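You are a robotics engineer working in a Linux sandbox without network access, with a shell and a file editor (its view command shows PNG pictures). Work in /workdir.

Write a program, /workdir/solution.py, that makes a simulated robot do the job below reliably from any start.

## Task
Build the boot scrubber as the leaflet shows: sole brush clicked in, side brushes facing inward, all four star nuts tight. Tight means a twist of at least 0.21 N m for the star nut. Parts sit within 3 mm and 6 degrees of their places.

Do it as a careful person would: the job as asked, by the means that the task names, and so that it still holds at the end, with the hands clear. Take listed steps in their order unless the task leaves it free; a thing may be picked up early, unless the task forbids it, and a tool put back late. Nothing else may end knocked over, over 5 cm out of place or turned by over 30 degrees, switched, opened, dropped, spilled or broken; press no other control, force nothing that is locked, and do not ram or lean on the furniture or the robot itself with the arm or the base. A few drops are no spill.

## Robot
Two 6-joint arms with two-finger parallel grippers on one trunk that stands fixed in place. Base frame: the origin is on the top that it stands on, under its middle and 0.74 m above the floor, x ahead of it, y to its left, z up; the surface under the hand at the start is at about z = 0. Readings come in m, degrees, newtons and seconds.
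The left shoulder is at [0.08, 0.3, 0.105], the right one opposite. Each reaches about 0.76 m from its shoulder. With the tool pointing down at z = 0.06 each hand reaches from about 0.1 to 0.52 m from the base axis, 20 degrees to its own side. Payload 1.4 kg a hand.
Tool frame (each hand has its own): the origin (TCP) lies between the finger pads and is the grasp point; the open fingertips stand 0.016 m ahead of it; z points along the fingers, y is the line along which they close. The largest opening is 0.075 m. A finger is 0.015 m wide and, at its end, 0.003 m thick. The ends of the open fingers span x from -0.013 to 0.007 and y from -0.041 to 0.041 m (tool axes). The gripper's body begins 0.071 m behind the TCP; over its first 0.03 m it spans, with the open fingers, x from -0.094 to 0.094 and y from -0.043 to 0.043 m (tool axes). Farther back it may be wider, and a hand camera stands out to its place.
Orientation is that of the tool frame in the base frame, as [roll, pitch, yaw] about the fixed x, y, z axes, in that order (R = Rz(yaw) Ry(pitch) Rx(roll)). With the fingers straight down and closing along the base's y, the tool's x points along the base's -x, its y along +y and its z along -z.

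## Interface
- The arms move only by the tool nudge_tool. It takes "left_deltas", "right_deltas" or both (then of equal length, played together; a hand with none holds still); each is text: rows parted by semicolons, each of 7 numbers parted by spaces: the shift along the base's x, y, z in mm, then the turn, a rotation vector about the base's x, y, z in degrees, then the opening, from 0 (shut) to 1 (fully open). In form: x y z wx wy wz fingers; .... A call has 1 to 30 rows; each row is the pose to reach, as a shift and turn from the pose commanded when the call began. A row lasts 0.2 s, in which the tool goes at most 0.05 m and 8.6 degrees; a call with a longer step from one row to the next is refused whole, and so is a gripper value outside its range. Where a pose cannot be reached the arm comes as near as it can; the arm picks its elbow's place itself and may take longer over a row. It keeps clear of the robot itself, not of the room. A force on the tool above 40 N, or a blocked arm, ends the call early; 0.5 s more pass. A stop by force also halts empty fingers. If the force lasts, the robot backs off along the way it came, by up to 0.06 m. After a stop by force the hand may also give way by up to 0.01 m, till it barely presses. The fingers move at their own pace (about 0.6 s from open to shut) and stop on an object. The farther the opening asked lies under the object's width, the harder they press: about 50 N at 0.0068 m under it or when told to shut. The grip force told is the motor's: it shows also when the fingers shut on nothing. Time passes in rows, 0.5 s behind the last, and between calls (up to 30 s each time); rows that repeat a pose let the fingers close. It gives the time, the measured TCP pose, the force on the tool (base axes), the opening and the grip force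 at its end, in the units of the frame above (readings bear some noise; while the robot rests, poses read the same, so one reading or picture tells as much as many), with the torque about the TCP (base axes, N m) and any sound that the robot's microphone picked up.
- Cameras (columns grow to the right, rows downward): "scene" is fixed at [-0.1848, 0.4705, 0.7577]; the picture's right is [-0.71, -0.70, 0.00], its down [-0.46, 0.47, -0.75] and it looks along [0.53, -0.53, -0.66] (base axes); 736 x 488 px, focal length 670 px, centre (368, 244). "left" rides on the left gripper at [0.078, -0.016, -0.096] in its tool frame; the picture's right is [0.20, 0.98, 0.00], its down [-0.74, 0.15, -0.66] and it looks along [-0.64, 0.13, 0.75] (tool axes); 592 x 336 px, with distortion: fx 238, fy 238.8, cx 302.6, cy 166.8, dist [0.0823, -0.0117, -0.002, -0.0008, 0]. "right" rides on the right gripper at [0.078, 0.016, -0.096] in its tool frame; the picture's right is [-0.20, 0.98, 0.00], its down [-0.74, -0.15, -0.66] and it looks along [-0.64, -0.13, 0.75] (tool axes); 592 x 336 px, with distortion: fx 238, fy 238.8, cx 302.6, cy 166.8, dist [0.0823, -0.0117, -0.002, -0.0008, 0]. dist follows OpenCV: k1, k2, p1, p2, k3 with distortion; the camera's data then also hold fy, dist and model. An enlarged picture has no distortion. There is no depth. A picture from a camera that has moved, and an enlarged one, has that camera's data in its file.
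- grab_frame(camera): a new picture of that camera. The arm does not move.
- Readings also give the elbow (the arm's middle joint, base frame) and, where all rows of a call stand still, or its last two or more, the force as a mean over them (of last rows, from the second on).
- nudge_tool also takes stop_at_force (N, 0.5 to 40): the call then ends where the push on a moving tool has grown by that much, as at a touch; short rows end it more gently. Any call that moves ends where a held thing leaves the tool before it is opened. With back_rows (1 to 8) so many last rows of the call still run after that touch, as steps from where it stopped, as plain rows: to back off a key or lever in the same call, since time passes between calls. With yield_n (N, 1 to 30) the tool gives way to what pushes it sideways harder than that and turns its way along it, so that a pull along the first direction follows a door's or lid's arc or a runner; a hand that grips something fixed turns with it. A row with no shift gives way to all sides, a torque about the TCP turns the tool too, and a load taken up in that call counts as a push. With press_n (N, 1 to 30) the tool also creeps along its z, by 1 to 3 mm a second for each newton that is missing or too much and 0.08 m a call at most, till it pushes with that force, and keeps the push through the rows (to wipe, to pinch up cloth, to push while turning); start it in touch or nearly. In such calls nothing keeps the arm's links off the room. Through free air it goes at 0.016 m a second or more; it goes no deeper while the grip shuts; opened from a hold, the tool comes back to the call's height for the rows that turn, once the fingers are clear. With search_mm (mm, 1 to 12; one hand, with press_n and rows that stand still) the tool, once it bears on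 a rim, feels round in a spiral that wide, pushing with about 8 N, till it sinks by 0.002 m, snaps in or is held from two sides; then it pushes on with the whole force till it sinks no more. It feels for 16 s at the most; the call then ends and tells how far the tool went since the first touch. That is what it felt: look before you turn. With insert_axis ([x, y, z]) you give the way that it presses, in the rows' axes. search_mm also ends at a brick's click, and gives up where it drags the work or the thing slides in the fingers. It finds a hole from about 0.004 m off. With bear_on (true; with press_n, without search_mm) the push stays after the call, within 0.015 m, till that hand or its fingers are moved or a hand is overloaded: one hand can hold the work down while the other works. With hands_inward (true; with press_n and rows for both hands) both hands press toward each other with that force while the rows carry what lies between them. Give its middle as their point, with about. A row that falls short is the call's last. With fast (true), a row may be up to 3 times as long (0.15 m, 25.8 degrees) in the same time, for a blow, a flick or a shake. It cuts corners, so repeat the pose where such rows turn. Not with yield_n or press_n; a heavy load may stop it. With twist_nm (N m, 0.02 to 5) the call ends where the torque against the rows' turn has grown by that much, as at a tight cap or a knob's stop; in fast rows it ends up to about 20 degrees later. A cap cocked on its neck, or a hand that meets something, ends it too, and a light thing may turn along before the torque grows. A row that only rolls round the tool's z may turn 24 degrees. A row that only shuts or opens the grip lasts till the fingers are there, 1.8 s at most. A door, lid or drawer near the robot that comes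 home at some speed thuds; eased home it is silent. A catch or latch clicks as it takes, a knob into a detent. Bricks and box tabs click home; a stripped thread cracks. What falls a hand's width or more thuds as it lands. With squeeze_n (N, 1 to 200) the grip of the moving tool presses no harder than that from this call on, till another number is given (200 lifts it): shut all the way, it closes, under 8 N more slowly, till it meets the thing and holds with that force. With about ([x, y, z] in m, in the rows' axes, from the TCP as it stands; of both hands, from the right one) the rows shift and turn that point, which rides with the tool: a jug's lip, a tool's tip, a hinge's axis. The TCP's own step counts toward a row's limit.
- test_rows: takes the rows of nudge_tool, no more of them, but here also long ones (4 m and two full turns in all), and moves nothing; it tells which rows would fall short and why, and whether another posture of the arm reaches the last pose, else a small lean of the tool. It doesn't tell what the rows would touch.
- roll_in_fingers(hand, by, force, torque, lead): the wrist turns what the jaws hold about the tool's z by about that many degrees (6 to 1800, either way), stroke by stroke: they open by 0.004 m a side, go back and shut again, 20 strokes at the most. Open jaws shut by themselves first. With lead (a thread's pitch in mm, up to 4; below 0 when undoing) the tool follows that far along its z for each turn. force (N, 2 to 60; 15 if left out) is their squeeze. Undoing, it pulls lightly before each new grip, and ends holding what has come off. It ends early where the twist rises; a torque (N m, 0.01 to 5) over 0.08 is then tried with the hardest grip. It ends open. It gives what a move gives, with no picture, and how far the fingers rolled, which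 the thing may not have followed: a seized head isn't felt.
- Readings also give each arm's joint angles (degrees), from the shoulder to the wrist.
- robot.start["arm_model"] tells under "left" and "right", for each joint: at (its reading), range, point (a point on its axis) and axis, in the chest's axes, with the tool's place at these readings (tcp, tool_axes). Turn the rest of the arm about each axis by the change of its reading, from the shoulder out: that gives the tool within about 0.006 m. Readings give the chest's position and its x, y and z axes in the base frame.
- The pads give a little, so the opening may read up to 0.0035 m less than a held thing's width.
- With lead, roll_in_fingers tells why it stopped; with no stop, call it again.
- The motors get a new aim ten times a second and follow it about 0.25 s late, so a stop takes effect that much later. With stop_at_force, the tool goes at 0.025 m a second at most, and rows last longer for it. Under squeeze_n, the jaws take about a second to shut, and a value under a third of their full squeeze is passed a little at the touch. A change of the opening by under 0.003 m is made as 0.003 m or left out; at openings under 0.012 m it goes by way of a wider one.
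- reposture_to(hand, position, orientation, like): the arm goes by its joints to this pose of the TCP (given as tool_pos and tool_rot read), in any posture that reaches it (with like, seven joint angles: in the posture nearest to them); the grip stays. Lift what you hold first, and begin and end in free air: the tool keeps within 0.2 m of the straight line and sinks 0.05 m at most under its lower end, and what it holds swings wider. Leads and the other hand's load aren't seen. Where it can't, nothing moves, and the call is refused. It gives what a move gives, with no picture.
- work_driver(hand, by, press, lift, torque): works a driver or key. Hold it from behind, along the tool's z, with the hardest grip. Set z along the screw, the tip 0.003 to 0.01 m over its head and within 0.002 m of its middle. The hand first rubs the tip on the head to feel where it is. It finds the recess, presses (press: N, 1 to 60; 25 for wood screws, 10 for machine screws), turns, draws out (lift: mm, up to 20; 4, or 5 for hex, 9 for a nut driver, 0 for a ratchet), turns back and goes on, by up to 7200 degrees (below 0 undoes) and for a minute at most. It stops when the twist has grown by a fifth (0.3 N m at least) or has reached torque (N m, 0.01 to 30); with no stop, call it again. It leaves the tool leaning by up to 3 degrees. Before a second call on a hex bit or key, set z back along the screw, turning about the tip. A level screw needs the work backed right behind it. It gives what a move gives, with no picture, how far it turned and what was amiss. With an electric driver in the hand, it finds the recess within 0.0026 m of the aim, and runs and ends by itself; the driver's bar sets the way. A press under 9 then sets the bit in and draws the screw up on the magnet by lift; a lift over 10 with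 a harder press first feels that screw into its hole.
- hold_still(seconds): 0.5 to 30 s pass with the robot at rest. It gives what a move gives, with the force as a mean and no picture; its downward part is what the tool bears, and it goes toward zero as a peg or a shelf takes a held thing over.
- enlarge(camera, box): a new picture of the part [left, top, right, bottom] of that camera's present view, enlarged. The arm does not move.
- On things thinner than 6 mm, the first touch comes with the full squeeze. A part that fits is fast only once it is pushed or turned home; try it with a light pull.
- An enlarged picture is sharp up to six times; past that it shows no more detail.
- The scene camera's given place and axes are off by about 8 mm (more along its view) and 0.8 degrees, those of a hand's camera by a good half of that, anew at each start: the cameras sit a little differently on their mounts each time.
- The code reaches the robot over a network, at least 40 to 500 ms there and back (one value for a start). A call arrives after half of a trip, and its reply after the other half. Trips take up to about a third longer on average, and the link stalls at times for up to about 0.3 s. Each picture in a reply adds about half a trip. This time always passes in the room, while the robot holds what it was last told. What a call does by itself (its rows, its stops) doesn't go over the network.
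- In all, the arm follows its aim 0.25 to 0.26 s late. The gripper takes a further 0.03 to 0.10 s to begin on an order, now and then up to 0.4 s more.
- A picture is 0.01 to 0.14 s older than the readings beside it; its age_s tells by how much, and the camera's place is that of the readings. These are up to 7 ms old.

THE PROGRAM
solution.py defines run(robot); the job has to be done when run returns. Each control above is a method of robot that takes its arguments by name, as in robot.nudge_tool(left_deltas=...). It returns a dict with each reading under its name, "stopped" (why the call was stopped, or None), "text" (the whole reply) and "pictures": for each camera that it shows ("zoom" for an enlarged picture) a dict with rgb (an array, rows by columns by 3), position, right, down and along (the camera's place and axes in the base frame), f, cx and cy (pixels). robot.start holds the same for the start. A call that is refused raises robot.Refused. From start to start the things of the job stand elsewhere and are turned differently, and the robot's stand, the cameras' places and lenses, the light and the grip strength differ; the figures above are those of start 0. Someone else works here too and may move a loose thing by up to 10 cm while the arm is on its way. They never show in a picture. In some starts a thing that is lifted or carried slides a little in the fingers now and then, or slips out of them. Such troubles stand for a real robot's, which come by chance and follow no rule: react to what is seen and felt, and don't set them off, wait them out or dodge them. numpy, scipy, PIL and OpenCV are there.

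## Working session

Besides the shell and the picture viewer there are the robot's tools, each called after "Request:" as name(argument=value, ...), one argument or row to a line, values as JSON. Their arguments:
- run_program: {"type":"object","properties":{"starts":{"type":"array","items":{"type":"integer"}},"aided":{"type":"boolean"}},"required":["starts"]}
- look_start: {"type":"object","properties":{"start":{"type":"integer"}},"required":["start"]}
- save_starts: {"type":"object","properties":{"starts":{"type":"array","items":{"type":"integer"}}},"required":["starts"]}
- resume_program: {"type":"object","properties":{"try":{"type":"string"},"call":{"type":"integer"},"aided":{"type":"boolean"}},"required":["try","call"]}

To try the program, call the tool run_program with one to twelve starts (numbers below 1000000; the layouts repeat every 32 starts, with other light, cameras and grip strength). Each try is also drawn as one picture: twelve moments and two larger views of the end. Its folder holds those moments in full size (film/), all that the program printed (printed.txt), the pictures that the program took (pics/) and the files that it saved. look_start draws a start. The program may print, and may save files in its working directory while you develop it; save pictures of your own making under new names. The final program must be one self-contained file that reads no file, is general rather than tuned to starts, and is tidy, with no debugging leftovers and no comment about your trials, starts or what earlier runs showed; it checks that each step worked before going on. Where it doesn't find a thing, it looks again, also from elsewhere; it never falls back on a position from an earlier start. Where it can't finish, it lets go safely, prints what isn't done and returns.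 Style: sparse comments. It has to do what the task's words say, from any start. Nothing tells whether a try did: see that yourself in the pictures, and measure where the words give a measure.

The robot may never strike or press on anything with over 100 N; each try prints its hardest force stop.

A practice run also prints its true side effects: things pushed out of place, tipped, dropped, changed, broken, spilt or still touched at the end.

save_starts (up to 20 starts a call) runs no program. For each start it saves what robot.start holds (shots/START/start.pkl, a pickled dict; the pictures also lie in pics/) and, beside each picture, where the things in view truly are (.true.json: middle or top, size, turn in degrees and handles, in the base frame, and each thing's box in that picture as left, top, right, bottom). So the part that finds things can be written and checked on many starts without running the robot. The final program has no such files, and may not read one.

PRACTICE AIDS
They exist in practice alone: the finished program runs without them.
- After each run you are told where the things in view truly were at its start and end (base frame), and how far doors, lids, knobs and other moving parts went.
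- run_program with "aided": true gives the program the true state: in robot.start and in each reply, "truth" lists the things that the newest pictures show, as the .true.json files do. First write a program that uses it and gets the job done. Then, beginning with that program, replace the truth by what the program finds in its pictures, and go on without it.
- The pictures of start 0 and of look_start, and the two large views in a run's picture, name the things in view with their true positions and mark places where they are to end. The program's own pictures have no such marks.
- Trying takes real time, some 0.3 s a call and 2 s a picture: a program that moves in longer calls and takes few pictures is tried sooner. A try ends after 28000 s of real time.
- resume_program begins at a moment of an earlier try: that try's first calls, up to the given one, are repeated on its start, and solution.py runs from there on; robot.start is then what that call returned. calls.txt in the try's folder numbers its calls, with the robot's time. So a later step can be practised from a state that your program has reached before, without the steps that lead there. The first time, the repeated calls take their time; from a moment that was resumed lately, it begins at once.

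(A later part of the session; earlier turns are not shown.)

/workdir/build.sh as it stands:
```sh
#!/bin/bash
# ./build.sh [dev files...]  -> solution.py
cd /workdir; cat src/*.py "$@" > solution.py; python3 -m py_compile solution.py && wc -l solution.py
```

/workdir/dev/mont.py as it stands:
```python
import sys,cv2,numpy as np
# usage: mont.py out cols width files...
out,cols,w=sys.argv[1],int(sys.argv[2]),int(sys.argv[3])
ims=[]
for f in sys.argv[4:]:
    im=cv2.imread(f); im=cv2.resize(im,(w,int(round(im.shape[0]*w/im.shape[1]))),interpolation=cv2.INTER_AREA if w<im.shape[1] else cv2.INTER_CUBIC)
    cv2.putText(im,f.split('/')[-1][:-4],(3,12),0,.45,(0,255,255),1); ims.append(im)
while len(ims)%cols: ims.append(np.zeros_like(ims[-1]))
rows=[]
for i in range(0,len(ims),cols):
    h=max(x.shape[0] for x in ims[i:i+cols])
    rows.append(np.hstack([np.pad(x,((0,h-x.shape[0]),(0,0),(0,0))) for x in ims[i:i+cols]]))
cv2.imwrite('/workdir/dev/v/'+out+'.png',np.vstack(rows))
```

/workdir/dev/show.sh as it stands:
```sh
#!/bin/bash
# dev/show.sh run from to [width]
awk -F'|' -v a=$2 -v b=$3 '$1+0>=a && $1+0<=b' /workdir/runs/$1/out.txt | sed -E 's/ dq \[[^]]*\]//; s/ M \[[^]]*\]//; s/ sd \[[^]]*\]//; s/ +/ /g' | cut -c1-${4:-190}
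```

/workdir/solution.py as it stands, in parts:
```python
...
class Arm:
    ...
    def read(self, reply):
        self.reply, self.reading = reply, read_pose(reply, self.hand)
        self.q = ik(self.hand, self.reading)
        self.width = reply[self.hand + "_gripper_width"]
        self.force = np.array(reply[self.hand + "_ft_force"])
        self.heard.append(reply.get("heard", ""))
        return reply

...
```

```bash
cd /workdir && echo 200; dev/show.sh 034_start200 90 108 150 | grep -v " grip "; echo 204; dev/show.sh 034_start204 96 108 150 | grep -v " grip "; cat src/h_plan.py; sed -n 95,201p src/c_parts.py
```

```text
200
91|195 held sup 0.76 120 views 2 x [-0.05 0.72 0.65 -0.03 0.01 0.04] cpu 0.7
92|195 frame left sup 0.73 234 x [-0.54 -0.06 0.1 -0.02 0.05 -0.02] 
93|198 ! heard thud
93|198 ! stopped stopped in row 5 (left hand): the held thing left the tool; the commanded pose is now the measured one
93|198 TROUBLE stopped in row 5 (left hand): the held thing left the tool; the commanded pose is now the measured one
95|200 get_clear left 1
96|202 glide left at [274.34 -24.03 145.54] err [-1.53 3.57 -8.67] F [-0.1 0.5 -0.9] w 14.0
97|202 frame scene sup 0.66 664 x [-0.02 -0.02 0.04 -0. -0.01 -0. ] 
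97|202 STEP recheck cpu 68
107|220 thing sole brush sup 0.13 85 x [-1.41 0.34 0.56 0.03 0.03 -0.91]
107|220 seat 0 off [-1.4 0.32 0.56]
107|220 MISFIT sole brush inf
107|220 thing sole brush sup 0.03 169 x [ 1.01 -0.22 2.1 0.05 -0.13 0.26]
107|220 seat 0 off [ 0.96 -0.24 2.1 ]
107|220 MISFIT sole brush inf
107|220 thing sole brush sup 0.51 87 x [-0.33 -0.51 -7.42 1.23 0.47 -0.91]
107|220 seat 0 off [-0.14 -1.01 -7.43]
107|220 MISFIT sole brush 7.5
107|220 TROUBLE the sole brush isn't where it was
108|220 frame scene sup 0.78 289 x [-0.06 -0.02 0.02 0. -0.01 -0. ] 
108|220 STEP survey_again (array([ 0.29, -0.04, 0.04]),)
204
99|217 EXAMINE nut 0.75 [ 678.61 -466.27 9.45] tilt 1 cpu 5.7
99|217 ADOPT nut 0.53 0.75(679,-466,@1)
99|217 STEP fetch cpu 80
99|217 PLAN sole brush [155.74 108.05 23. ] tilt 0 seat 0 right cost 0.8 lean 10 skew 0 open 75 cpu 0.1
103|231 thing sole brush sup 0.30 109 x [ 1.77 1.18 -0.17 -0.01 -0. 0.2 ]
106|242 settle right at [126.22 103.38 62.43] err [ 0.2 -0.26 -0.22] F [ 0. -0.1 -0.7] w 75.0
107|242 thing sole brush sup 0.21 82 x [-0.17 -0.98 0.11 0. -0. 0.28]
107|242 TROUBLE the sole brush isn't where it was


# ---------------------------------------------------------------- planning

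HOVER = 0.06
ABOVE = 0.012
SKEW = {"scraper bar": 0.45}
Way = namedtuple("Way", "cost arm turn grip opening skew", defaults=[0, np.eye(4)])


def width_in(kind, grip):
    return np.ptp(SHAPES[kind].corners @ grip[:3, 1])


def hover(kind, G):
    return G @ pose(None, [0 if kind in ROUND else 0.025, 0, -HOVER])


def lifted(G, skew):
    return shifted(G, G[:3, :3] @ skew[:3, :3] @ G[2, :3] * 0.03)


def by_edges(kind, grip):
    return kind == "scraper bar" and width_in(kind, grip) > 0.03


def round_grips(thing):
    """Tool poses on a small part that lies in any way, each with a cost."""
    middle = apply(thing.T, [0, 0, 0.0115 if thing.T[2, 2] > -0.9 else 0.0085]) if thing.kind == "nut" else thing.middle()
    floor, out = apply(thing.T, thing.shape.corners)[:, 2].min(), []
    for axis in [S[:3, 0] for S in turns(36)] + [UP, -UP]:
        y, width = thing.T[:3, :3] @ axis, np.ptp(thing.shape.corners @ axis)
        for lean in range(-45, 51, 5) if abs(y[2]) < 0.2 else ():
            z = rot(y * lean * DEG) @ unit(y * y[2] - UP)
            R = np.c_[np.cross(y, z), y, z]
            room = middle[2] - floor - 0.002 - 0.005 * abs(R[2, 0]) - (width / 2 + 0.007) * abs(y[2])
            past = min(room / -z[2], 0.0145)
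            if past > 0.0035:
                out.append((inv(thing.T) @ pose(R, middle + z * (past - 0.0145)), abs(lean) / 25 + 6 * abs(y[2])))
    return out


def long_grips(thing):
    """Tool poses on a long part that lies in any way, each with a cost."""
    out = []
    for R in faces(thing.kind):
        if (R @ longest(thing.kind))[0] and R[2] @ thing.T[2, :3] > 0.4:
            T = resting(thing.kind, R, np.zeros(3))
            body = apply(T, thing.shape.hulls[0])[:, 2] * 1000
            tips = max(body.mean() - 14.5, min(3, body.max() - 5))
            for along in (0, 15, -15, 30, -30, 45, -45, 58, -58):
                out += [(inv(T) @ G, cost + 1 + abs(along) / 20 + max(abs(along) - 30, 0) / 4) for G, cost in grips(0, range(-40, 61, 10), 10, tips, along)]
    return out


class Planner(Survey):
    def loose(self, kind):
        return [t for t in self.all_of(kind) if t.seat is None]

    def rate(self, arm, poses, opening, skip=(), more=()):
        """The cost of passing through these tool poses, by joint margins and clearance."""
        qs, room = [], 0.012
        for T in poses:
            qs.append(self.cal.joints(arm.hand, T))
            if margin(qs[-1]) < 1.5:
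                return np.inf
        for q in qs:
            room = self.clearance(arm, q, opening, False, skip, more, room)
            if room < 0.001:
                return np.inf
        return 8 / min(map(margin, qs)) + 0.004 / room

    def rate_pick(self, arm, thing, grip, skew=np.eye(4)):
        """The cost of taking a part with this grip, and the opening for it."""
        G, best = thing.T @ grip @ skew, (np.inf, 0)
        if margin(self.cal.joints(arm.hand, lifted(G, skew))) < 1:
            return best
        poses, width = (G, backed(G, 0.02), backed(G, 0.045), hover(thing.kind, G)), width_in(thing.kind, grip)
        for k, extra in enumerate((0.024, 0.016, 0.01)):
            opening = min(width + extra, OPEN)
            best = min(best, (self.rate(arm, poses, opening, more=[thing]) + 0.7 * k + self.misgiving(arm, G), opening))
            if best[0] < 2:
                break
        if best[0] == np.inf or self.clearance(arm, arm.joints(G), width, False, [thing], within=0.002) < -0.001:
            return np.inf, 0
        return best[0] + 3 - 100 * GUARDED[arm.hand].gap(np.eye(4), arm.balls(arm.joints(G), best[1], False)[:-3], 0.03), best[1]

    def misgiving(self, arm, G):
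        """An extra cost for tool poses like those at which something went wrong."""
        gaps = (apart(G, T) for hand, T in self.mishaps if hand == arm.hand)
        return sum(np.exp(-(d / 0.03) ** 2) * (1 + 3 * np.exp(-(a / 0.35) ** 2)) for d, a in gaps)

    def ways_to_pick(self, thing):
        """The ways to take a part as it lies, cheapest first."""
        kind, ways = thing.kind, []
        likes = [S for S in LIKES[kind] if (thing.T @ S)[2, 2] > (0.95 if kind in ROUND else 0.5)]
        if likes:
            ways = self.ways_among(thing, GRIPS[kind], likes)
        if not ways or abs(thing.T[2, 2]) < 0.95:
            ways += self.ways_among(thing, round_grips(thing) if kind in ROUND else long_grips(thing), [np.eye(4)])
        return sorted(ways, key=lambda way: way.cost)

    def ways_among(self, thing, grips, likes):
        ways = []
        for arm in self.arms.values():
            for grip, cost in grips:
                more, opening, S = best_of(((*self.rate_pick(arm, thing, S @ grip), S) for S in likes), min)
                if more < np.inf:
                    ways.append(Way(cost + more, arm, S, grip, opening))
        if grips and sum(way.cost < 6 for way in ways) < 3:
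            ways += self.odd_ways(thing, [(S @ grip, cost) for S in likes for grip, cost in grips])
        return ways

    def odd_ways(self, thing, grips):
        """Variations of the usual grips for a part that is far off or hemmed in. With a skew, the part turns to meet the pads."""
        ways, draw = [], self.rng.uniform
        for k in range(4000):
            arm, (grip, cost) = self.arms[HANDS[k % 2]], grips[self.rng.integers(len(grips))]
            G = thing.T @ pose(rz(draw(-0.25, 0.25) * (thing.kind in ROUND))) @ grip
            lengthwise, slack = unit(np.cross(G[:3, 1], UP)), 0.1 if by_edges(thing.kind, grip) else 1
            shallow, along = draw(0, 0.007) * slack, draw(-0.012, 0.012) * (thing.kind in LONG)
            tilt = draw(-1, 1) * SKEW.get(thing.kind, 0.2) * slack
            grip, skew = inv(thing.T) @ shifted(backed(G, shallow), lengthwise * along), pose(rot(lengthwise @ G[:3, :3] * tilt))
            more, opening = self.rate_pick(arm, thing, grip, skew)
            if more < np.inf:
                ways.append(Way(cost + more + 1 + 300 * shallow + 60 * abs(along) + 12 * abs(tilt), arm, np.eye(4), grip, opening, skew))
            if len(ways) == 60:
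                break
        return sorted(ways, key=lambda way: way.cost)[:15]

    def rate_seat(self, arm, thing, grip, place, lift):
        G, entry = self.frame.T @ place @ grip, ENTRY[thing.kind]
        low = shifted(G, UP * lift)
        poses = shifted(G, UP * (entry + ABOVE)), low, shifted(G, UP * (entry + lift) / 2), backed(low, 0.03)
        cost = self.rate(arm, poses, min(width_in(thing.kind, grip) + 0.01, OPEN), [thing])
        return cost + (self.misgiving(arm, G) + 100 * lift if cost < np.inf else 0)

    def best_place(self, arm, thing, grip, seat):
        """(cost, the part's pose on the frame, how high over that it is let go) for a part held this way."""
        kind, best = thing.kind, (np.inf, None, 0)
        for place in [SEATS[kind][seat] @ S for S in LIKES[kind] if (S @ grip)[2, 2] < 0.3]:
            for lift in LIFTS.get(kind, [0]):
                cost = self.rate_seat(arm, thing, grip, place, lift) if 100 * lift < best[0] else np.inf
                if cost < best[0]:
                    best = cost, place, lift
        return best

    def direct_ways(self, thing, seats, known):
        """For each seat the cheapest (cost, way) that brings a part there in one go."""
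        best = {seat: (np.inf, None) for seat in seats}
        for way in self.ways_to_pick(thing):
            for seat in seats:
                if way.cost + 0.5 < best[seat][0]:
                    key = way.arm.hand, way.grip.tobytes(), seat
                    if key not in known:
                        known[key] = self.best_place(way.arm, thing, way.grip, seat)[0]
                    best[seat] = best_of([best[seat], (way.cost + known[key], way)], min)
        return best

    def next_move(self, kind):
        """Shares the loose parts out among the free seats; gives the easiest (part, seat, way or None)."""
        things, seats, known = self.loose(kind), self.free_seats(kind), {}
        ways = [self.direct_ways(thing, seats, known) for thing in things]
        shares = [list(zip(range(len(things)), order)) for order in permutations(seats, len(things))]
        share = min(shares, key=lambda share: sum(min(ways[k][seat][0], 50) for k, seat in share))
        in_the_way = [footprint(self.frame, thing.middle(), 0.02) for thing in things]
        k, seat = min(share, key=lambda pair: (not in_the_way[pair[0]], ways[pair[0]][pair[1]][0]))
        return things[k], seat, ways[k][seat][1]

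    def stations(self, kind, sides):
        """A part on bare table, lying on one of these sides, at places for putting it down on its way; the handiest first."""
        P = level(0, 12).reshape(-1, 3)
        reach = np.sort([np.linalg.norm(P[:, :2] - BASE[h][:2], axis=1) for h in HANDS], 0)
        handy = np.abs(reach[0] - 0.33) + 0.4 * np.maximum(reach[1] - 0.42, 0) + self.rng.uniform(0, 0.06, len(P))
        poses = [resting(kind, rz(yaw) @ R, at) for at in P[np.argsort(handy)[:250]] for R in sides
                 for yaw in self.rng.uniform(0, 2 * np.pi, 1 if kind in ROUND else 3) if at[0] > 0.12]
        return (Thing(kind, T) for T in poses if self.room(kind, T) > 0.028)

    def plan_detour(self, thing, seat, ways):
        """A way of holding a part, and a pose on the table from which it can be brought to its seat (if one is given)."""
        known, onward, kind, sides = {}, {}, thing.kind, [np.eye(3)]
        if kind in ROUND and not any((thing.T @ S)[2, 2] > 0.95 for S in LIKES[kind]):
            sides += [ry(np.pi / 2 - 0.2 * min(thing.T[2, 2], 0))] + [ry(np.pi)] * (seat is None)
        if kind in LONG and seat is None and all((S @ ways[0].grip)[2, 2] > -0.5 for S in LIKES[kind]):
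            sides = [min(faces(kind), key=lambda R: R[2] @ ways[0].grip[:3, 2])]
        self.things.remove(thing)
        best = np.inf, None, None
        for station in islice(self.stations(kind, sides), 150):
            for way in ways:
                grips = [S @ way.grip for S in LIKES[kind] if (station.T @ S @ way.grip)[2, 2] < -0.5]
                cost, grip = best_of([(np.inf, None), *((self.rate_pick(way.arm, station, grip)[0], grip) for grip in grips)], min)
                if cost + way.cost + 1 < best[0]:
                    if station not in onward:
                        onward[station] = 0 if seat is None else self.direct_ways(station, [seat], known)[seat][0]
                    total = cost + way.cost + onward[station]
                    if total < best[0]:
                        best = total, way, station.T @ grip @ inv(way.grip)
            if len(onward) > (6 if best[1] else 40):
                break
        self.things.append(thing)
        return best[1:]

    def second_holds(self, giver, thing, grip, seat):
        """The ways in which the other hand can take hold of a long part beside this grip, cheapest first."""
        kind, taker, ways = thing.kind, self.other(giver), []
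        wide, lengthwise = giver.hand_balls(min(width_in(kind, grip) + 0.024, OPEN)), unit(longest(kind))
        giving = np.vstack([placed(backed(grip, d), wide) for d in (0, 0.035, 0.07)])
        for usual, cost in GRIPS[kind]:
            opening = min(width_in(kind, usual) + 0.024, OPEN)
            taking = np.vstack([placed(T, taker.hand_balls(opening)) for T in (np.eye(4), pose(None, -UP * 0.03), hover(kind, np.eye(4)))])
            for off in (-0.04, -0.02, 0, 0.02, 0.04):
                hold = shifted(usual, lengthwise * (off - lengthwise @ usual[:3, 3]))
                onward = min(self.best_place(taker, thing, hold, seat)[0], 8)
                for S in LIKES[kind]:
                    gap = ball_gap(giving, placed(S @ hold, taking))
                    if gap > 0.005:
                        ways.append(Way(cost + onward + WEIGHT[kind] * 30 * abs(off) + 0.02 / gap, taker, S, hold, opening))
        return sorted(ways, key=lambda way: way.cost)[:40]

    def plan_handover(self, giver, thing, grip, seat):
        """The joints at which a hand holds out a long part with this grip, and the other hand's way of taking it."""
        ways, best, draw = self.second_holds(giver, thing, grip, seat), (np.inf, None, None), self.rng.uniform
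        self.things.remove(thing)
        for _ in range(1500 * bool(ways)):
            G = pose(tool_down(-giver.side * draw(0, 2), draw(0, 1.7)) @ rz(draw(-np.pi, np.pi)), draw([0.2, -0.15, 0.09], [0.5, 0.15, 0.24]))
            q, part = self.cal.joints(giver.hand, G), Thing(thing.kind, G @ inv(grip))
            if margin(q) < 5 or apply(part.T, part.shape.corners)[:, 2].min() < 0.04 or self.room(part.kind, part.T) < 0.028:
                continue
            own = self.rate(giver, [G, backed(G, 0.07)], OPEN) + 15 * G[2, 3] + self.misgiving(giver, G)
            for way in ways:
                H = part.T @ way.turn @ way.grip
                if own + way.cost + 0.5 < best[0] and margin(self.cal.joints(way.arm.hand, H)) > 5:
                    cost = own + way.cost + self.rate_pick(way.arm, part, way.turn @ way.grip)[0]
                    A, B = giver.balls(q, OPEN, False), way.arm.balls(way.arm.joints(H), OPEN, False)
                    if cost < best[0] and min(ball_gap(A[-9:], B), ball_gap(A, B[-9:])) > 0.05:
                        best = cost, q, way
        self.things.append(thing)
        return best[1:]

    def roundabout(self, thing, seat):
        """A way to take a part that can't be brought to its seat in one go."""
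        ways = self.ways_to_pick(thing)
        way = self.plan_detour(thing, seat, ways)[0] if ways else None
        if way is None and thing.kind in LONG:
            costs = [way.cost + min([99] + [w.cost for w in self.second_holds(way.arm, thing, way.grip, seat)]) for way in ways[:16]]
            way = next((ways[k] for k in np.argsort(costs)[:6] if self.plan_handover(ways[k].arm, thing, ways[k].grip, seat)[1]), None)
        return way or next(iter(ways), None)

    def plan_strokes(self, seat):
        """The arm and its tool poses on a nut for the longest clockwise stroke."""
        best = -np.inf, None, None
        for arm in self.arms.values():
            for grip, cost in GRIPS["nut"]:
                poses = [SEATS["nut"][seat] @ S @ grip for S in turns(48)[::-1]]
                costs = [self.rate(arm, [self.frame.T @ G, shifted(self.frame.T @ G, UP * 0.02)], 0.046, self.all_of("nut")) for G in poses]
                for first in range(48):
                    count = next((n for n in range(30) if costs[(first + n) % 48] > 3.5), 30)
                    run = (poses + poses)[first:first + count]
                    worth = count - 3 * cost - (2 * self.misgiving(arm, self.frame.T @ run[0]) if run else 0)
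                    if count > 5 and worth > best[0] and self.rate(arm, [backed(shifted(self.frame.T @ run[0], UP * 0.008), 0.045)], 0.046) < np.inf:
                        best = worth, arm, run
        return best[1:]

def finger_shape(side):
    """One finger in the tool's frame when shut, a little larger than life."""
    cuts = ((18, -14, 7, 4), (-46, -60, 7, 29), (-70, -95, 7, 29))
    return Shape().solid([[x, side * y, z] for z, x0, x1, t in cuts for x in (x0, x1) for y in (0, t)], -1).done()


def finger_outline():
    """The outlines of the open fingers, as their camera sees them."""
    line = np.array([[7.29, 18.87, -42], [7.14, 7.27, -14], [6.84, 4.74, 1], [6.81, 2.1, 15],
                     [4, 0, 13.73], [-3.99, 0, 13.61], [-15.19, -0.14, 1], [-39.08, 1.38, -26]]) + [0, 37.45, 0]
    s = Shape(1.5).solid(np.eye(4)[:, :3])
    for points in (line, line[::-1] * [1, -1, 1]):
        for k in (0, 1, 2, 4, 5, 6):
            s.edge(points[k], points[k + 1], np.array([0.6, 0, -0.8]), np.zeros(3), 0, HOLE, 1)
    return s.done()


def finger_balls():
    balls = []
    for z in (12, 7, 1, -6, -14, -23, -33, -44, -56):
        r = max(np.interp(-z, [-15, -1, 14, 42, 48], [3, 5, 8, 20, 27]) / 2, 2.5)
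        back = np.interp(-z, [-14, -1, 26, 39, 49], [-5, -16, -44, -66, -95])
        balls += [[x, r - 0.5, z, r] for x in np.linspace(back + r, 7 - r, int((7 - back) / (1.6 * r)) + 1)]
    return np.array(balls) / 1000


def filled(low, high):
    """Balls that roughly fill a box."""
    r = min((high - low).min() / 2, 0.009)
    axes = [np.linspace(a + r, b - r, int((b - a - 2 * r) / 0.016) + 2) for a, b in zip(low, high)]
    P = np.unique(np.stack(np.meshgrid(*axes), -1).reshape(-1, 3).round(5), axis=0)
    return np.c_[P, np.full(len(P), r)]


def placed(T, balls):
    return np.c_[apply(T, balls[:, :3]), balls[:, 3]]


def ball_gap(A, B):
    return (cdist(A[:, :3], B[:, :3]) - A[:, 3:] - B[:, 3]).min()


FIXTURES = fixtures()
GUARDED = {"left": fixtures(20, -1), "right": fixtures(20, 1)}
LIMB = Shape().prism(ring(45, 6), -45, 310, METAL, 0, 0, 0).done()
FINGERS = {side: finger_shape(side) for side in (-1, 1)}
FINGER_BALLS, FINGER_OUTLINE = finger_balls(), finger_outline()
PALM = Shape().prism(rect(-95, 8, -60, 60), -190, -60, DARK, 0, 0, 0).done()
PALM_BALLS = np.array([[x, y, -80, 19] for x in (-76, -45, -14) for y in (-36, -12, 12, 36)]
                      + [[x, y, -80, 19] for x in (-60, -30) for y in (-24, 0, 24)]
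                      + [[-44, 0, z, r] for z, r in ((-112, 34), (-145, 38), (-175, 42))]
                      + [[x, 15, -121 + x * 0.2, 11] for x in (0, 18, 36, 54)] + [[85, 17.5, -104, 25]]) / 1000
BALLS = {kind: filled(SHAPES[kind].low, SHAPES[kind].high) for kind in ("scraper bar", "sleeve", "side brush", "nut")}
BALLS["sole brush"] = np.vstack([filled(*box) for box in SHAPES["sole brush"].boxes])


class Thing:
    def __init__(self, kind, T):
        self.kind, self.shape, self.T = kind, SHAPES[kind], T
        self.goal, self.seat, self.place = None, None, None
        self.checked, self.tight, self.turned = False, False, 0.0

    def middle(self):
        return apply(self.T, self.shape.middle)


def mm(x, y, z, turn=0.0):
    return pose(rz(turn * DEG), np.array([x, y, z]) / 1000)


def grips(heading, leans, best, height, along=0, pad=0):
    """Tool poses on a part, each with a cost; height is that of the lowest fingertip."""
    out = []
    for lean in np.radians(leans):
        z = height + 14.5 * np.cos(lean) + max(7 * np.sin(lean), -7 * np.sin(lean))
        at = rz(heading * DEG) @ [-along - pad * np.sin(lean), 0, z] / 1000
        out.append((pose(tool_down(heading * DEG, lean), at), abs(lean / DEG - best) / 25))
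    return out


def turns(n):
    return [pose(rz(2 * np.pi * k / n)) for k in range(n)]


GRIPS = {
    "sole brush": grips(90, range(-20, 41, 10), 10, 3, 21),
    "scraper bar": grips(0, range(-20, 46, 10), 15, 17, 21),
    "sleeve": grips(0, range(-20, 51, 10), 20, 14),
    "side brush": sum((grips(a, range(-30, 41, 10), 10, 11) for a in (90, -90)), []),
    "nut": grips(0, (-20, -10, 0, 5, 10, 15, 20, 25, 30, 35, 40, 45), 10, 4, 1.5, 10),
}
ALIKE = {"sole brush": turns(2), "scraper bar": turns(2), "sleeve": turns(18), "side brush": turns(1), "nut": turns(14)}
FLIPS = {kind: pose(rx(np.pi), UP * SHAPES[kind].high[2]) for kind in ("scraper bar", "sleeve", "side brush")}
LIKES = {kind: same + [S @ FLIPS[kind] for S in same if kind in FLIPS] for kind, same in ALIKE.items()}
ROUND = ("sleeve", "nut")
LONG = ("sole brush", "scraper bar", "side brush")
WEIGHT = {"sole brush": 1.7, "scraper bar": 2.8, "sleeve": 0.3, "side brush": 1.8, "nut": 0.2}
SEATS = {
    "sole brush": [mm(0, MID_Y, PLATE + 1.3)],
    "scraper bar": [mm(0, SLOT_Y, PLATE)],
    "sleeve": [mm(x, y, PLATE + 0.5) for x, y in STUDS],
    "side brush": [mm(-82, MID_Y, PLATE + 38.8), mm(82, MID_Y, PLATE + 38.8, 180)],
    "nut": [mm(x, y, PLATE + 82.3) for x, y in STUDS],
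}
ENTRY = {"sole brush": 0.004, "scraper bar": 0.024, "sleeve": 0.1, "side brush": 0.062, "nut": 0.018}
LIFTS = {"sleeve": (0, 0.015, 0.03), "nut": (0.008,)}
```

```bash
cd /workdir && ls runs/034_start204/o | sed -n 14,30p | tr '\n' ' '; dev/show.sh 034_start204 108 175 150 | grep -E "thing|ADOPT|PLAN|EXAM|held" | head -20; python3 dev/mont.py m 2 700 runs/034_start204/o/103_solebrush.jpg runs/034_start204/o/107_solebrush.jpg
```

```text
069_frame.jpg 071_frame.jpg 103_solebrush.jpg 107_solebrush.jpg 111_frame.jpg 156_solebrush.jpg 158_solebrush.jpg 162_held.jpg 164_held.jpg 165_frame.jpg 168_frame.jpg 169_held.jpg 173_frame.jpg 174_held.jpg 177_frame.jpg 178_held.jpg 180_frame.jpg 140|305 ADOPT sole brush 1 0.54(155,108,@0) 0.28(128,103,@0) 0.23(182,115,@0)
151|339 EXAMINE sole brush 0.63 [155.96 109.45 23.59] tilt 1 cpu 1.3
151|339 ADOPT sole brush 0.41999999999999993 0.63(156,109,@1)
151|339 PLAN sole brush [155.96 109.45 23.59] tilt 0 seat 0 left cost 1.2 lean 0 skew 0 open 75 cpu 0.2
156|355 thing sole brush sup 0.62 108 x [ 1.14 -1.12 -0.22 0.03 -0.01 -0.13]
158|359 thing sole brush sup 0.60 85 x [-0.2 0.87 -0.03 -0. -0. 0.27]
162|367 held sup 0.74 66 views 1 x [-0.09 -0.35 0.16 0.29 -0.01 0.04] cpu 0.5
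164|371 held sup 0.78 132 views 2 x [-0.05 -0.49 0.42 0.18 -0.01 0.07] cpu 0.7
169|378 held sup 0.79 198 views 3 x [-0.04 -0.58 0.45 0.02 -0.02 0.1 ] cpu 0.6
174|388 held sup 0.79 198 views 3 x [-0.05 -0.56 0.43 0.01 -0.02 0.1 ] cpu 0.6
```

View /workdir/dev/v/m.png

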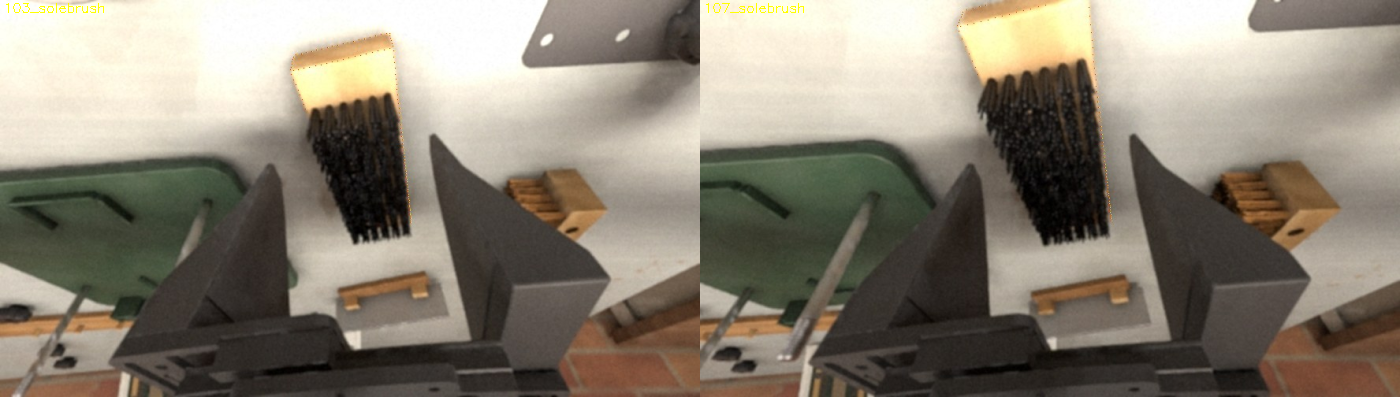

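```bash
cd /workdir && python3 dev/unused.py; ./build.sh dev/hooks.py && python3 -c "import ast;ast.parse(open('solution.py').read())" && rm -rf /tmp/src_035 && cp -r src /tmp/src_035
```

```text
arg _sf dt
arg _st dt
arg _sh s
def from_truth 2699
def tell 2706
294 25
2768 solution.py
```

Request:
run_program(
  starts=[205,206,207,208,209,210,211,212,213,214,215,216],
)

```text
start 205: the program ran to its end; ended at 1902 s after 797 calls; force stops 0; side effects: none; picture: runs/035_start205/film.png
truly, at the start (base frame, m): scrubber frame middle [0.283, 0.073, 0.058], turned 177.0 degrees; side brush middle [0.171, 0.449, 0.022], turned -25.0 degrees; side brush middle [0.29, -0.117, 0.022], turned -88.0 degrees; scraper bar middle [0.487, 0.361, 0.031], turned -86.0 degrees; spacer sleeve middle [0.309, 0.265, 0.019], turned 125.0 degrees; spacer sleeve middle [0.475, 0.236, 0.019], turned 144.0 degrees; spacer sleeve middle [0.654, -0.183, 0.019], turned -159.0 degrees; spacer sleeve middle [0.346, -0.302, 0.019], turned -29.0 degrees; sole brush middle [0.345, 0.402, 0.023], turned -1.0 degrees; star nut middle [0.423, -0.19, 0.009], turned 158.0 degrees; star nut middle [0.282, -0.221, 0.009], turned 114.0 degrees; star nut middle [0.424, -0.13, 0.009], turned -85.0 degrees; star nut middle [0.487, -0.044, 0.018], turned 28.0 degrees; slotted stand middle [0.487, 0.361, 0.013], turned -86.0 degrees; long peg board middle [0.503, -0.044, 0.01], turned -90.0 degrees; leaflet middle [0.666, 0.103, 0.133], turned -87.0 degrees
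truly, at the end (base frame, m): scrubber frame middle [0.283, 0.073, 0.058], turned 177.0 degrees; side brush middle [0.365, 0.052, 0.076], turned 177.0 degrees; side brush middle [0.199, 0.064, 0.076], turned -3.0 degrees; scraper bar middle [0.288, 0.166, 0.039], turned 177.0 degrees; spacer sleeve middle [0.375, -0.01, 0.035], turned 101.0 degrees; spacer sleeve middle [0.19, 0.126, 0.035], turned 8.0 degrees; sole brush middle [0.282, 0.058, 0.039], turned 177.0 degrees; star nut middle [0.19, 0.126, 0.107], turned -175.0 degrees; star nut middle [0.374, -0.009, 0.107], turned -99.0 degrees; star nut middle [0.382, 0.114, 0.107], turned 58.0 degrees

start 206: the program ran to its end; ended at 2403 s after 933 calls; force stops 0; side effects: none; picture: runs/035_start206/film.png
truly, at the start (base frame, m): scrubber frame middle [0.258, 0.071, 0.058], turned 94.0 degrees; side brush middle [0.229, 0.44, 0.022], turned -95.0 degrees; side brush middle [0.238, -0.238, 0.022], turned 155.0 degrees; scraper bar middle [0.469, 0.357, 0.031], turned -91.0 degrees; spacer sleeve middle [0.402, 0.43, 0.019], turned 60.0 degrees; spacer sleeve middle [0.414, 0.184, 0.019], turned 104.0 degrees; spacer sleeve middle [0.421, -0.142, 0.019], turned -28.0 degrees; sole brush middle [0.3, 0.324, 0.023], turned -108.0 degrees; star nut middle [0.537, -0.328, 0.009], turned -113.0 degrees; star nut middle [0.554, 0.215, 0.009], turned -108.0 degrees; star nut middle [0.371, -0.286, 0.009], turned -1.0 degrees; star nut middle [0.437, -0.198, 0.009], turned 0.0 degrees; slotted stand middle [0.469, 0.357, 0.013], turned -91.0 degrees; long peg board middle [0.5, -0.04, 0.01], turned -90.0 degrees; leaflet middle [0.691, 0.087, 0.133], turned -91.0 degrees
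truly, at the end (base frame, m): scrubber frame middle [0.258, 0.071, 0.058], turned 94.0 degrees; side brush middle [0.229, 0.44, 0.022], turned -95.0 degrees; side brush middle [0.238, -0.238, 0.022], turned 155.0 degrees; scraper bar middle [0.351, 0.077, 0.039], turned -87.0 degrees; spacer sleeve middle [0.28, 0.148, 0.024], turned -67.0 degrees; spacer sleeve middle [0.299, 0.17, 0.035], turned -22.0 degrees; spacer sleeve middle [0.312, -0.021, 0.035], turned -54.0 degrees; sole brush middle [0.244, 0.07, 0.039], turned -87.0 degrees; star nut middle [0.537, -0.328, 0.009], turned -113.0 degrees; star nut middle [0.554, 0.215, 0.009], turned -108.0 degrees; star nut middle [0.437, -0.198, 0.009], turned 0.0 degrees; slotted stand middle [0.471, 0.339, 0.013], turned -117.0 degrees; leaflet middle [0.691, 0.087, 0.133], turned -91.0 degrees; long peg board middle [0.5, -0.04, 0.01], turned -90.0 degrees

start 207: the program ran to its end; ended at 2147 s after 797 calls; force stops 0; side effects: none; picture: runs/035_start207/film.png
truly, at the start (base frame, m): scrubber frame middle [0.302, 0.018, 0.058], turned -180.0 degrees; side brush middle [0.324, 0.43, 0.022], turned 148.0 degrees; side brush middle [0.388, -0.278, 0.022], turned -4.0 degrees; scraper bar middle [0.513, 0.306, 0.031], turned -91.0 degrees; spacer sleeve middle [0.542, -0.169, 0.019], turned 10.0 degrees; spacer sleeve middle [0.556, 0.194, 0.019], turned -150.0 degrees; spacer sleeve middle [0.494, 0.119, 0.019], turned 33.0 degrees; spacer sleeve middle [0.538, 0.129, 0.019], turned 127.0 degrees; sole brush middle [0.355, 0.209, 0.023], turned 87.0 degrees; star nut middle [0.412, -0.137, 0.009], turned -176.0 degrees; star nut middle [0.25, -0.184, 0.009], turned 137.0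 degrees; star nut middle [0.447, -0.316, 0.014], turned 94.0 degrees; star nut middle [0.152, -0.218, 0.009], turned -125.0 degrees; slotted stand middle [0.513, 0.306, 0.013], turned -91.0 degrees; long peg board middle [0.5, -0.14, 0.01], turned -90.0 degrees; leaflet middle [0.684, 0.0, 0.133], turned -90.0 degrees
truly, at the end (base frame, m): scrubber frame middle [0.302, 0.018, 0.058], turned -180.0 degrees; side brush middle [0.22, 0.003, 0.076], turned 0.0 degrees; side brush middle [0.385, 0.004, 0.076], turned -180.0 degrees; scraper bar middle [0.301, 0.111, 0.039], turned -180.0 degrees; spacer sleeve middle [0.206, 0.065, 0.035], turned 74.0 degrees; spacer sleeve middle [0.399, -0.059, 0.035], turned -10.0 degrees; sole brush middle [0.303, 0.003, 0.039], turned 0.0 degrees; star nut middle [0.398, 0.066, 0.107], turned 111.0 degrees; star nut middle [0.206, 0.065, 0.107], turned 114.0 degrees; star nut middle [0.399, -0.058, 0.107], turned 58.0 degrees; star nut middle [0.207, -0.059, 0.107], turned 34.0 degrees

start 208: the program ran to its end; ended at 2112 s after 875 calls; force stops 0; side effects: none; picture: runs/035_start208/film.png
truly, at the start (base frame, m): scrubber frame middle [0.271, -0.081, 0.058], turned 16.0 degrees; side brush middle [0.157, 0.155, 0.022], turned 83.0 degrees; side brush middle [0.297, -0.371, 0.022], turned 83.0 degrees; scraper bar middle [0.514, 0.175, 0.031], turned -105.0 degrees; spacer sleeve middle [0.382, 0.124, 0.019], turned 47.0 degrees; spacer sleeve middle [0.393, -0.269, 0.019], turned 117.0 degrees; spacer sleeve middle [0.417, -0.36, 0.019], turned -53.0 degrees; spacer sleeve middle [0.258, -0.275, 0.019], turned 115.0 degrees; sole brush middle [0.233, 0.339, 0.023], turned -93.0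 degrees; star nut middle [0.273, -0.49, 0.009], turned 178.0 degrees; star nut middle [0.462, -0.518, 0.009], turned -99.0 degrees; star nut middle [0.339, -0.276, 0.009], turned 31.0 degrees; star nut middle [0.441, -0.271, 0.009], turned 173.0 degrees; long peg board middle [0.5, -0.24, 0.01], turned -90.0 degrees; slotted stand middle [0.514, 0.175, 0.013], turned -105.0 degrees; leaflet middle [0.671, -0.198, 0.133], turned -81.0 degrees
truly, at the end (base frame, m): scrubber frame middle [0.271, -0.081, 0.058], turned 16.0 degrees; side brush middle [0.187, -0.09, 0.076], turned 16.0 degrees; side brush middle [0.347, -0.045, 0.076], turned -164.0 degrees; scraper bar middle [0.296, -0.171, 0.039], turned -164.0 degrees; spacer sleeve middle [0.191, -0.153, 0.035], turned 48.0 degrees; sole brush middle [0.267, -0.067, 0.039], turned 16.0 degrees; star nut middle [0.343, 0.019, 0.107], turned 153.0 degrees; star nut middle [0.192, -0.153, 0.107], turned -26.0 degrees; star nut middle [0.376, -0.101, 0.107], turned 175.0 degrees

start 209: the program ran to its end; ended at 1818 s after 781 calls; force stops 0; side effects: none; picture: runs/035_start209/film.png
truly, at the start (base frame, m): scrubber frame middle [0.212, 0.044, 0.058], turned 84.0 degrees; side brush middle [0.264, 0.536, 0.022], turned 37.0 degrees; side brush middle [0.359, -0.189, 0.022], turned -100.0 degrees; scraper bar middle [0.499, 0.372, 0.031], turned -91.0 degrees; spacer sleeve middle [0.518, 0.201, 0.019], turned 157.0 degrees; spacer sleeve middle [0.383, 0.163, 0.019], turned 54.0 degrees; spacer sleeve middle [0.405, 0.275, 0.019], turned -80.0 degrees; spacer sleeve middle [0.509, -0.311, 0.019], turned 75.0 degrees; sole brush middle [0.27, 0.299, 0.023], turned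 -75.0 degrees; star nut middle [0.282, -0.345, 0.009], turned -86.0 degrees; star nut middle [0.549, 0.025, 0.009], turned -8.0 degrees; star nut middle [0.658, -0.19, 0.009], turned 1.0 degrees; star nut middle [0.479, 0.021, 0.018], turned -10.0 degrees; slotted stand middle [0.499, 0.372, 0.013], turned -91.0 degrees; long peg board middle [0.5, -0.04, 0.01], turned -90.0 degrees; leaflet middle [0.679, 0.081, 0.133], turned -90.0 degrees
truly, at the end (base frame, m): scrubber frame middle [0.212, 0.044, 0.058], turned 84.0 degrees; side brush middle [0.206, 0.128, 0.076], turned -96.0 degrees; side brush middle [0.189, -0.037, 0.076], turned 84.0 degrees; scraper bar middle [0.305, 0.036, 0.039], turned 84.0 degrees; sole brush middle [0.198, 0.046, 0.039], turned -96.0 degrees; star nut middle [0.127, -0.044, 0.107], turned -9.0 degrees; star nut middle [0.25, -0.056, 0.107], turned 10.0 degrees; star nut middle [0.146, 0.147, 0.107], turned 6.0 degrees; star nut middle [0.269, 0.135, 0.107], turned -68.0 degrees

start 210: the program ran to its end; ended at 1815 s after 755 calls; force stops 0; side effects: none; picture: runs/035_start210/film.png
truly, at the start (base frame, m): scrubber frame middle [0.193, 0.004, 0.058], turned -85.0 degrees; side brush middle [0.276, 0.347, 0.022], turned -157.0 degrees; side brush middle [0.301, -0.243, 0.022], turned -146.0 degrees; scraper bar middle [0.396, 0.193, 0.031], turned -101.0 degrees; spacer sleeve middle [0.368, 0.309, 0.019], turned -78.0 degrees; spacer sleeve middle [0.456, 0.059, 0.028], turned -85.0 degrees; spacer sleeve middle [0.467, 0.103, 0.019], turned 31.0 degrees; spacer sleeve middle [0.315, -0.402, 0.019], turned 68.0 degrees; sole brush middle [0.223, 0.201, 0.023], turned -81.0 degrees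; star nut middle [0.432, -0.008, 0.018], turned -165.0 degrees; star nut middle [0.402, -0.469, 0.009], turned 139.0 degrees; star nut middle [0.549, -0.369, 0.009], turned 127.0 degrees; star nut middle [0.355, -0.007, 0.009], turned -78.0 degrees; slotted stand middle [0.396, 0.193, 0.013], turned -101.0 degrees; long peg board middle [0.443, -0.147, 0.01], turned -88.0 degrees; leaflet middle [0.642, 0.04, 0.133], turned -91.0 degrees
truly, at the end (base frame, m): scrubber frame middle [0.193, 0.004, 0.058], turned -85.0 degrees; side brush middle [0.201, 0.088, 0.076], turned -85.0 degrees; side brush middle [0.215, -0.078, 0.076], turned 95.0 degrees; scraper bar middle [0.1, -0.004, 0.039], turned -85.0 degrees; spacer sleeve middle [0.154, -0.096, 0.035], turned -130.0 degrees; spacer sleeve middle [0.137, 0.096, 0.035], turned -81.0 degrees; spacer sleeve middle [0.278, -0.086, 0.035], turned 120.0 degrees; sole brush middle [0.208, 0.005, 0.039], turned -85.0 degrees; star nut middle [0.154, -0.096, 0.107], turned 129.0 degrees; star nut middle [0.278, -0.085, 0.107], turned 173.0 degrees; star nut middle [0.138, 0.095, 0.107], turned 163.0 degrees

start 211: the program ran to its end; ended at 1927 s after 731 calls; force stops 0; side effects: none; picture: runs/035_start211/film.png
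truly, at the start (base frame, m): scrubber frame middle [0.198, 0.015, 0.058], turned 180.0 degrees; side brush middle [0.213, 0.36, 0.022], turned 15.0 degrees; side brush middle [0.169, -0.261, 0.022], turned 170.0 degrees; scraper bar middle [0.517, 0.308, 0.031], turned -68.0 degrees; spacer sleeve middle [0.446, -0.229, 0.008], turned -93.0 degrees; spacer sleeve middle [0.552, -0.115, 0.019], turned 114.0 degrees; spacer sleeve middle [0.411, -0.264, 0.019], turned -72.0 degrees; spacer sleeve middle [0.435, -0.186, 0.019], turned 86.0 degrees; sole brush middle [0.375, 0.19, 0.023], turned -91.0 degrees; star nut middle [0.482, -0.074, 0.018], turned -114.0 degrees; star nut middle [0.285, -0.205, 0.009], turned 62.0 degrees; star nut middle [0.564, -0.245, 0.009], turned -90.0 degrees; star nut middle [0.375, -0.342, 0.009], turned 105.0 degrees; slotted stand middle [0.517, 0.308, 0.013], turned -68.0 degrees; long peg board middle [0.5, -0.14, 0.01], turned -90.0 degrees; leaflet middle [0.693, 0.024, 0.133], turned -87.0 degrees
truly, at the end (base frame, m): scrubber frame middle [0.191, 0.003, 0.058], turned -178.0 degrees; side brush middle [0.109, -0.013, 0.076], turned 2.0 degrees; side brush middle [0.274, -0.008, 0.076], turned -178.0 degrees; scraper bar middle [0.189, 0.097, 0.039], turned 2.0 degrees; spacer sleeve middle [0.097, -0.076, 0.035], turned 64.0 degrees; spacer sleeve middle [0.286, 0.054, 0.035], turned 175.0 degrees; spacer sleeve middle [0.094, 0.049, 0.035], turned 58.0 degrees; sole brush middle [0.191, -0.011, 0.039], turned -178.0 degrees; star nut middle [0.094, 0.048, 0.107], turned -71.0 degrees; star nut middle [0.097, -0.076, 0.107], turned 90.0 degrees; star nut middle [0.286, 0.053, 0.107], turned -60.0 degrees; star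 nut middle [0.289, -0.07, 0.107], turned 139.0 degrees

start 212: the program ran to its end; ended at 2040 s after 899 calls; force stops 0; side effects: none; picture: runs/035_start212/film.png
truly, at the start (base frame, m): scrubber frame middle [0.311, 0.022, 0.058], turned -93.0 degrees; side brush middle [0.315, 0.378, 0.022], turned 76.0 degrees; side brush middle [0.358, -0.364, 0.022], turned -172.0 degrees; scraper bar middle [0.494, 0.291, 0.031], turned -122.0 degrees; spacer sleeve middle [0.374, 0.282, 0.019], turned -143.0 degrees; spacer sleeve middle [0.502, 0.057, 0.028], turned -175.0 degrees; spacer sleeve middle [0.368, -0.213, 0.019], turned 50.0 degrees; spacer sleeve middle [0.442, 0.192, 0.019], turned 169.0 degrees; sole brush middle [0.257, 0.235, 0.023], turned 108.0 degrees; star nut middle [0.147, -0.199, 0.009], turned 143.0 degrees; star nut middle [0.505, -0.428, 0.009], turned 100.0 degrees; star nut middle [0.625, -0.348, 0.009], turned 123.0 degrees; star nut middle [0.297, -0.15, 0.009], turned 127.0 degrees; slotted stand middle [0.494, 0.291, 0.013], turned -122.0 degrees; long peg board middle [0.517, -0.129, 0.01], turned -89.0 degrees; leaflet middle [0.695, 0.031, 0.133], turned -88.0 degrees
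truly, at the end (base frame, m): scrubber frame middle [0.311, 0.022, 0.058], turned -93.0 degrees; side brush middle [0.321, -0.062, 0.076], turned 87.0 degrees; side brush middle [0.331, 0.103, 0.076], turned -93.0 degrees; scraper bar middle [0.218, 0.027, 0.039], turned 86.0 degrees; spacer sleeve middle [0.393, 0.114, 0.035], turned -175.0 degrees; spacer sleeve middle [0.382, -0.079, 0.035], turned 16.0 degrees; sole brush middle [0.325, 0.021, 0.039], turned 87.0 degrees; star nut middle [0.258, -0.072, 0.107], turned 147.0 degrees; star nut middle [0.382, -0.079, 0.107], turned 117.0 degrees; star nut middle [0.393, 0.113, 0.107], turned 138.0 degrees; star nut middle [0.269, 0.12, 0.107], turned 69.0 degrees

start 213: the program ran to its end; ended at 1892 s after 804 calls; force stops 0; side effects: none; picture: runs/035_start213/film.png
truly, at the start (base frame, m): scrubber frame middle [0.233, 0.059, 0.058], turned -4.0 degrees; side brush middle [0.248, 0.437, 0.022], turned -90.0 degrees; side brush middle [0.21, -0.27, 0.022], turned -179.0 degrees; scraper bar middle [0.454, 0.281, 0.031], turned -117.0 degrees; spacer sleeve middle [0.129, -0.106, 0.019], turned 42.0 degrees; spacer sleeve middle [0.501, -0.051, 0.019], turned -32.0 degrees; spacer sleeve middle [0.287, -0.222, 0.019], turned -57.0 degrees; spacer sleeve middle [0.425, -0.127, 0.028], turned 115.0 degrees; sole brush middle [0.277, 0.282, 0.023], turned -71.0 degrees; star nut middle [0.481, 0.158, 0.009], turned 111.0 degrees; star nut middle [0.299, -0.147, 0.009], turned 141.0 degrees; star nut middle [0.375, -0.243, 0.009], turned -20.0 degrees; star nut middle [0.545, -0.265, 0.009], turned -11.0 degrees; slotted stand middle [0.454, 0.281, 0.013], turned -117.0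 degrees; long peg board middle [0.443, -0.109, 0.01], turned -90.0 degrees; leaflet middle [0.637, 0.06, 0.133], turned -88.0 degrees
truly, at the end (base frame, m): scrubber frame middle [0.233, 0.059, 0.058], turned -4.0 degrees; side brush middle [0.317, 0.066, 0.076], turned 176.0 degrees; side brush middle [0.152, 0.081, 0.076], turned -4.0 degrees; scraper bar middle [0.225, -0.034, 0.039], turned 175.0 degrees; spacer sleeve middle [0.143, 0.143, 0.035], turned 98.0 degrees; spacer sleeve middle [0.335, 0.127, 0.035], turned 20.0 degrees; spacer sleeve middle [0.325, 0.003, 0.035], turned -62.0 degrees; spacer sleeve middle [0.134, 0.019, 0.035], turned 169.0 degrees; sole brush middle [0.234, 0.073, 0.039], turned 176.0 degrees; star nut middle [0.335, 0.128, 0.107], turned 81.0 degrees; star nut middle [0.134, 0.019, 0.107], turned 151.0 degrees; star nut middle [0.325, 0.004, 0.107], turned -24.0 degrees; star nut middle [0.143, 0.143, 0.107], turned 5.0 degrees

start 214: the program ran to its end; ended at 1691 s after 716 calls; force stops 0; side effects: none; picture: runs/035_start214/film.png
truly, at the start (base frame, m): scrubber frame middle [0.348, 0.152, 0.058], turned -141.0 degrees; side brush middle [0.484, 0.455, 0.022], turned 52.0 degrees; side brush middle [0.149, 0.0, 0.022], turned -135.0 degrees; scraper bar middle [0.675, 0.324, 0.031], turned -111.0 degrees; spacer sleeve middle [0.586, 0.086, 0.019], turned 28.0 degrees; spacer sleeve middle [0.368, -0.269, 0.019], turned 72.0 degrees; spacer sleeve middle [0.198, -0.13, 0.019], turned 128.0 degrees; sole brush middle [0.429, 0.357, 0.023], turned -147.0 degrees; star nut middle [0.316, -0.058, 0.009], turned 122.0 degrees; star nut middle [0.079, -0.096, 0.009], turned -62.0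 degrees; star nut middle [0.183, -0.202, 0.009], turned 31.0 degrees; star nut middle [0.319, -0.301, 0.009], turned 122.0 degrees; long peg board middle [0.396, -0.099, 0.01], turned -135.0 degrees; leaflet middle [0.633, -0.137, 0.133], turned -134.0 degrees; slotted stand middle [0.675, 0.324, 0.013], turned -111.0 degrees
truly, at the end (base frame, m): scrubber frame middle [0.348, 0.152, 0.058], turned -141.0 degrees; side brush middle [0.292, 0.089, 0.076], turned 39.0 degrees; side brush middle [0.421, 0.192, 0.076], turned -141.0 degrees; scraper bar middle [0.289, 0.225, 0.039], turned -141.0 degrees; spacer sleeve middle [0.243, 0.128, 0.035], turned 88.0 degrees; spacer sleeve middle [0.32, 0.032, 0.035], turned 171.0 degrees; sole brush middle [0.357, 0.14, 0.039], turned -141.0 degrees; star nut middle [0.47, 0.152, 0.107], turned 72.0 degrees; star nut middle [0.393, 0.249, 0.107], turned -1.0 degrees; star nut middle [0.321, 0.032, 0.107], turned 70.0 degrees; star nut middle [0.243, 0.129, 0.107], turned 124.0 degrees

start 215: the program ran to its end; ended at 2161 s after 856 calls; force stops 0; side effects: none; picture: runs/035_start215/film.png
truly, at the start (base frame, m): scrubber frame middle [0.231, 0.099, 0.058], turned -163.0 degrees; side brush middle [0.179, 0.51, 0.022], turned -39.0 degrees; side brush middle [0.131, -0.106, 0.022], turned 95.0 degrees; scraper bar middle [0.453, 0.363, 0.031], turned -76.0 degrees; spacer sleeve middle [0.552, 0.196, 0.019], turned -107.0 degrees; spacer sleeve middle [0.467, 0.221, 0.019], turned -29.0 degrees; spacer sleeve middle [0.342, -0.093, 0.019], turned 106.0 degrees; spacer sleeve middle [0.429, 0.178, 0.019], turned 31.0 degrees; sole brush middle [0.3, 0.298, 0.023], turned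 83.0 degrees; star nut middle [0.443, -0.27, 0.009], turned -176.0 degrees; star nut middle [0.54, -0.065, 0.01], turned 55.0 degrees; star nut middle [0.29, -0.287, 0.009], turned -109.0 degrees; star nut middle [0.378, -0.174, 0.009], turned 63.0 degrees; slotted stand middle [0.453, 0.363, 0.013], turned -76.0 degrees; long peg board middle [0.5, -0.04, 0.01], turned -90.0 degrees; leaflet middle [0.691, 0.087, 0.133], turned -87.0 degrees
truly, at the end (base frame, m): scrubber frame middle [0.231, 0.099, 0.058], turned -163.0 degrees; side brush middle [0.315, 0.109, 0.076], turned -163.0 degrees; side brush middle [0.156, 0.062, 0.076], turned 17.0 degrees; scraper bar middle [0.203, 0.189, 0.039], turned 17.0 degrees; sole brush middle [0.236, 0.086, 0.039], turned 17.0 degrees; star nut middle [0.346, 0.055, 0.107], turned 179.0 degrees; star nut middle [0.309, 0.173, 0.107], turned 158.0 degrees; star nut middle [0.162, -0.002, 0.107], turned -110.0 degrees; star nut middle [0.126, 0.116, 0.107], turned 105.0 degrees

start 216: the program ran to its end; ended at 1858 s after 780 calls; force stops 0; side effects: none; picture: runs/035_start216/film.png
truly, at the start (base frame, m): scrubber frame middle [0.311, 0.034, 0.058], turned -104.0 degrees; side brush middle [0.268, 0.391, 0.022], turned 79.0 degrees; side brush middle [0.316, -0.262, 0.022], turned -101.0 degrees; scraper bar middle [0.468, 0.285, 0.031], turned -92.0 degrees; spacer sleeve middle [0.511, 0.169, 0.019], turned 170.0 degrees; spacer sleeve middle [0.2, -0.142, 0.019], turned 74.0 degrees; spacer sleeve middle [0.532, 0.213, 0.019], turned 120.0 degrees; spacer sleeve middle [0.55, -0.004, 0.019], turned -117.0 degrees; sole brush middle [0.279, 0.258, 0.023], turned 98.0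 degrees; star nut middle [0.384, -0.153, 0.009], turned 163.0 degrees; star nut middle [0.377, -0.444, 0.009], turned 177.0 degrees; star nut middle [0.38, -0.353, 0.009], turned 76.0 degrees; star nut middle [0.614, -0.258, 0.009], turned -110.0 degrees; slotted stand middle [0.468, 0.285, 0.013], turned -92.0 degrees; long peg board middle [0.5, -0.14, 0.01], turned -90.0 degrees; leaflet middle [0.678, 0.039, 0.133], turned -90.0 degrees
truly, at the end (base frame, m): scrubber frame middle [0.311, 0.034, 0.058], turned -104.0 degrees; side brush middle [0.345, 0.111, 0.076], turned -104.0 degrees; scraper bar middle [0.22, 0.057, 0.039], turned 76.0 degrees; spacer sleeve middle [0.288, 0.139, 0.035], turned 131.0 degrees; sole brush middle [0.325, 0.031, 0.039], turned 76.0 degrees; star nut middle [0.408, 0.109, 0.107], turned 110.0 degrees; star nut middle [0.288, 0.139, 0.107], turned -69.0 degrees
```

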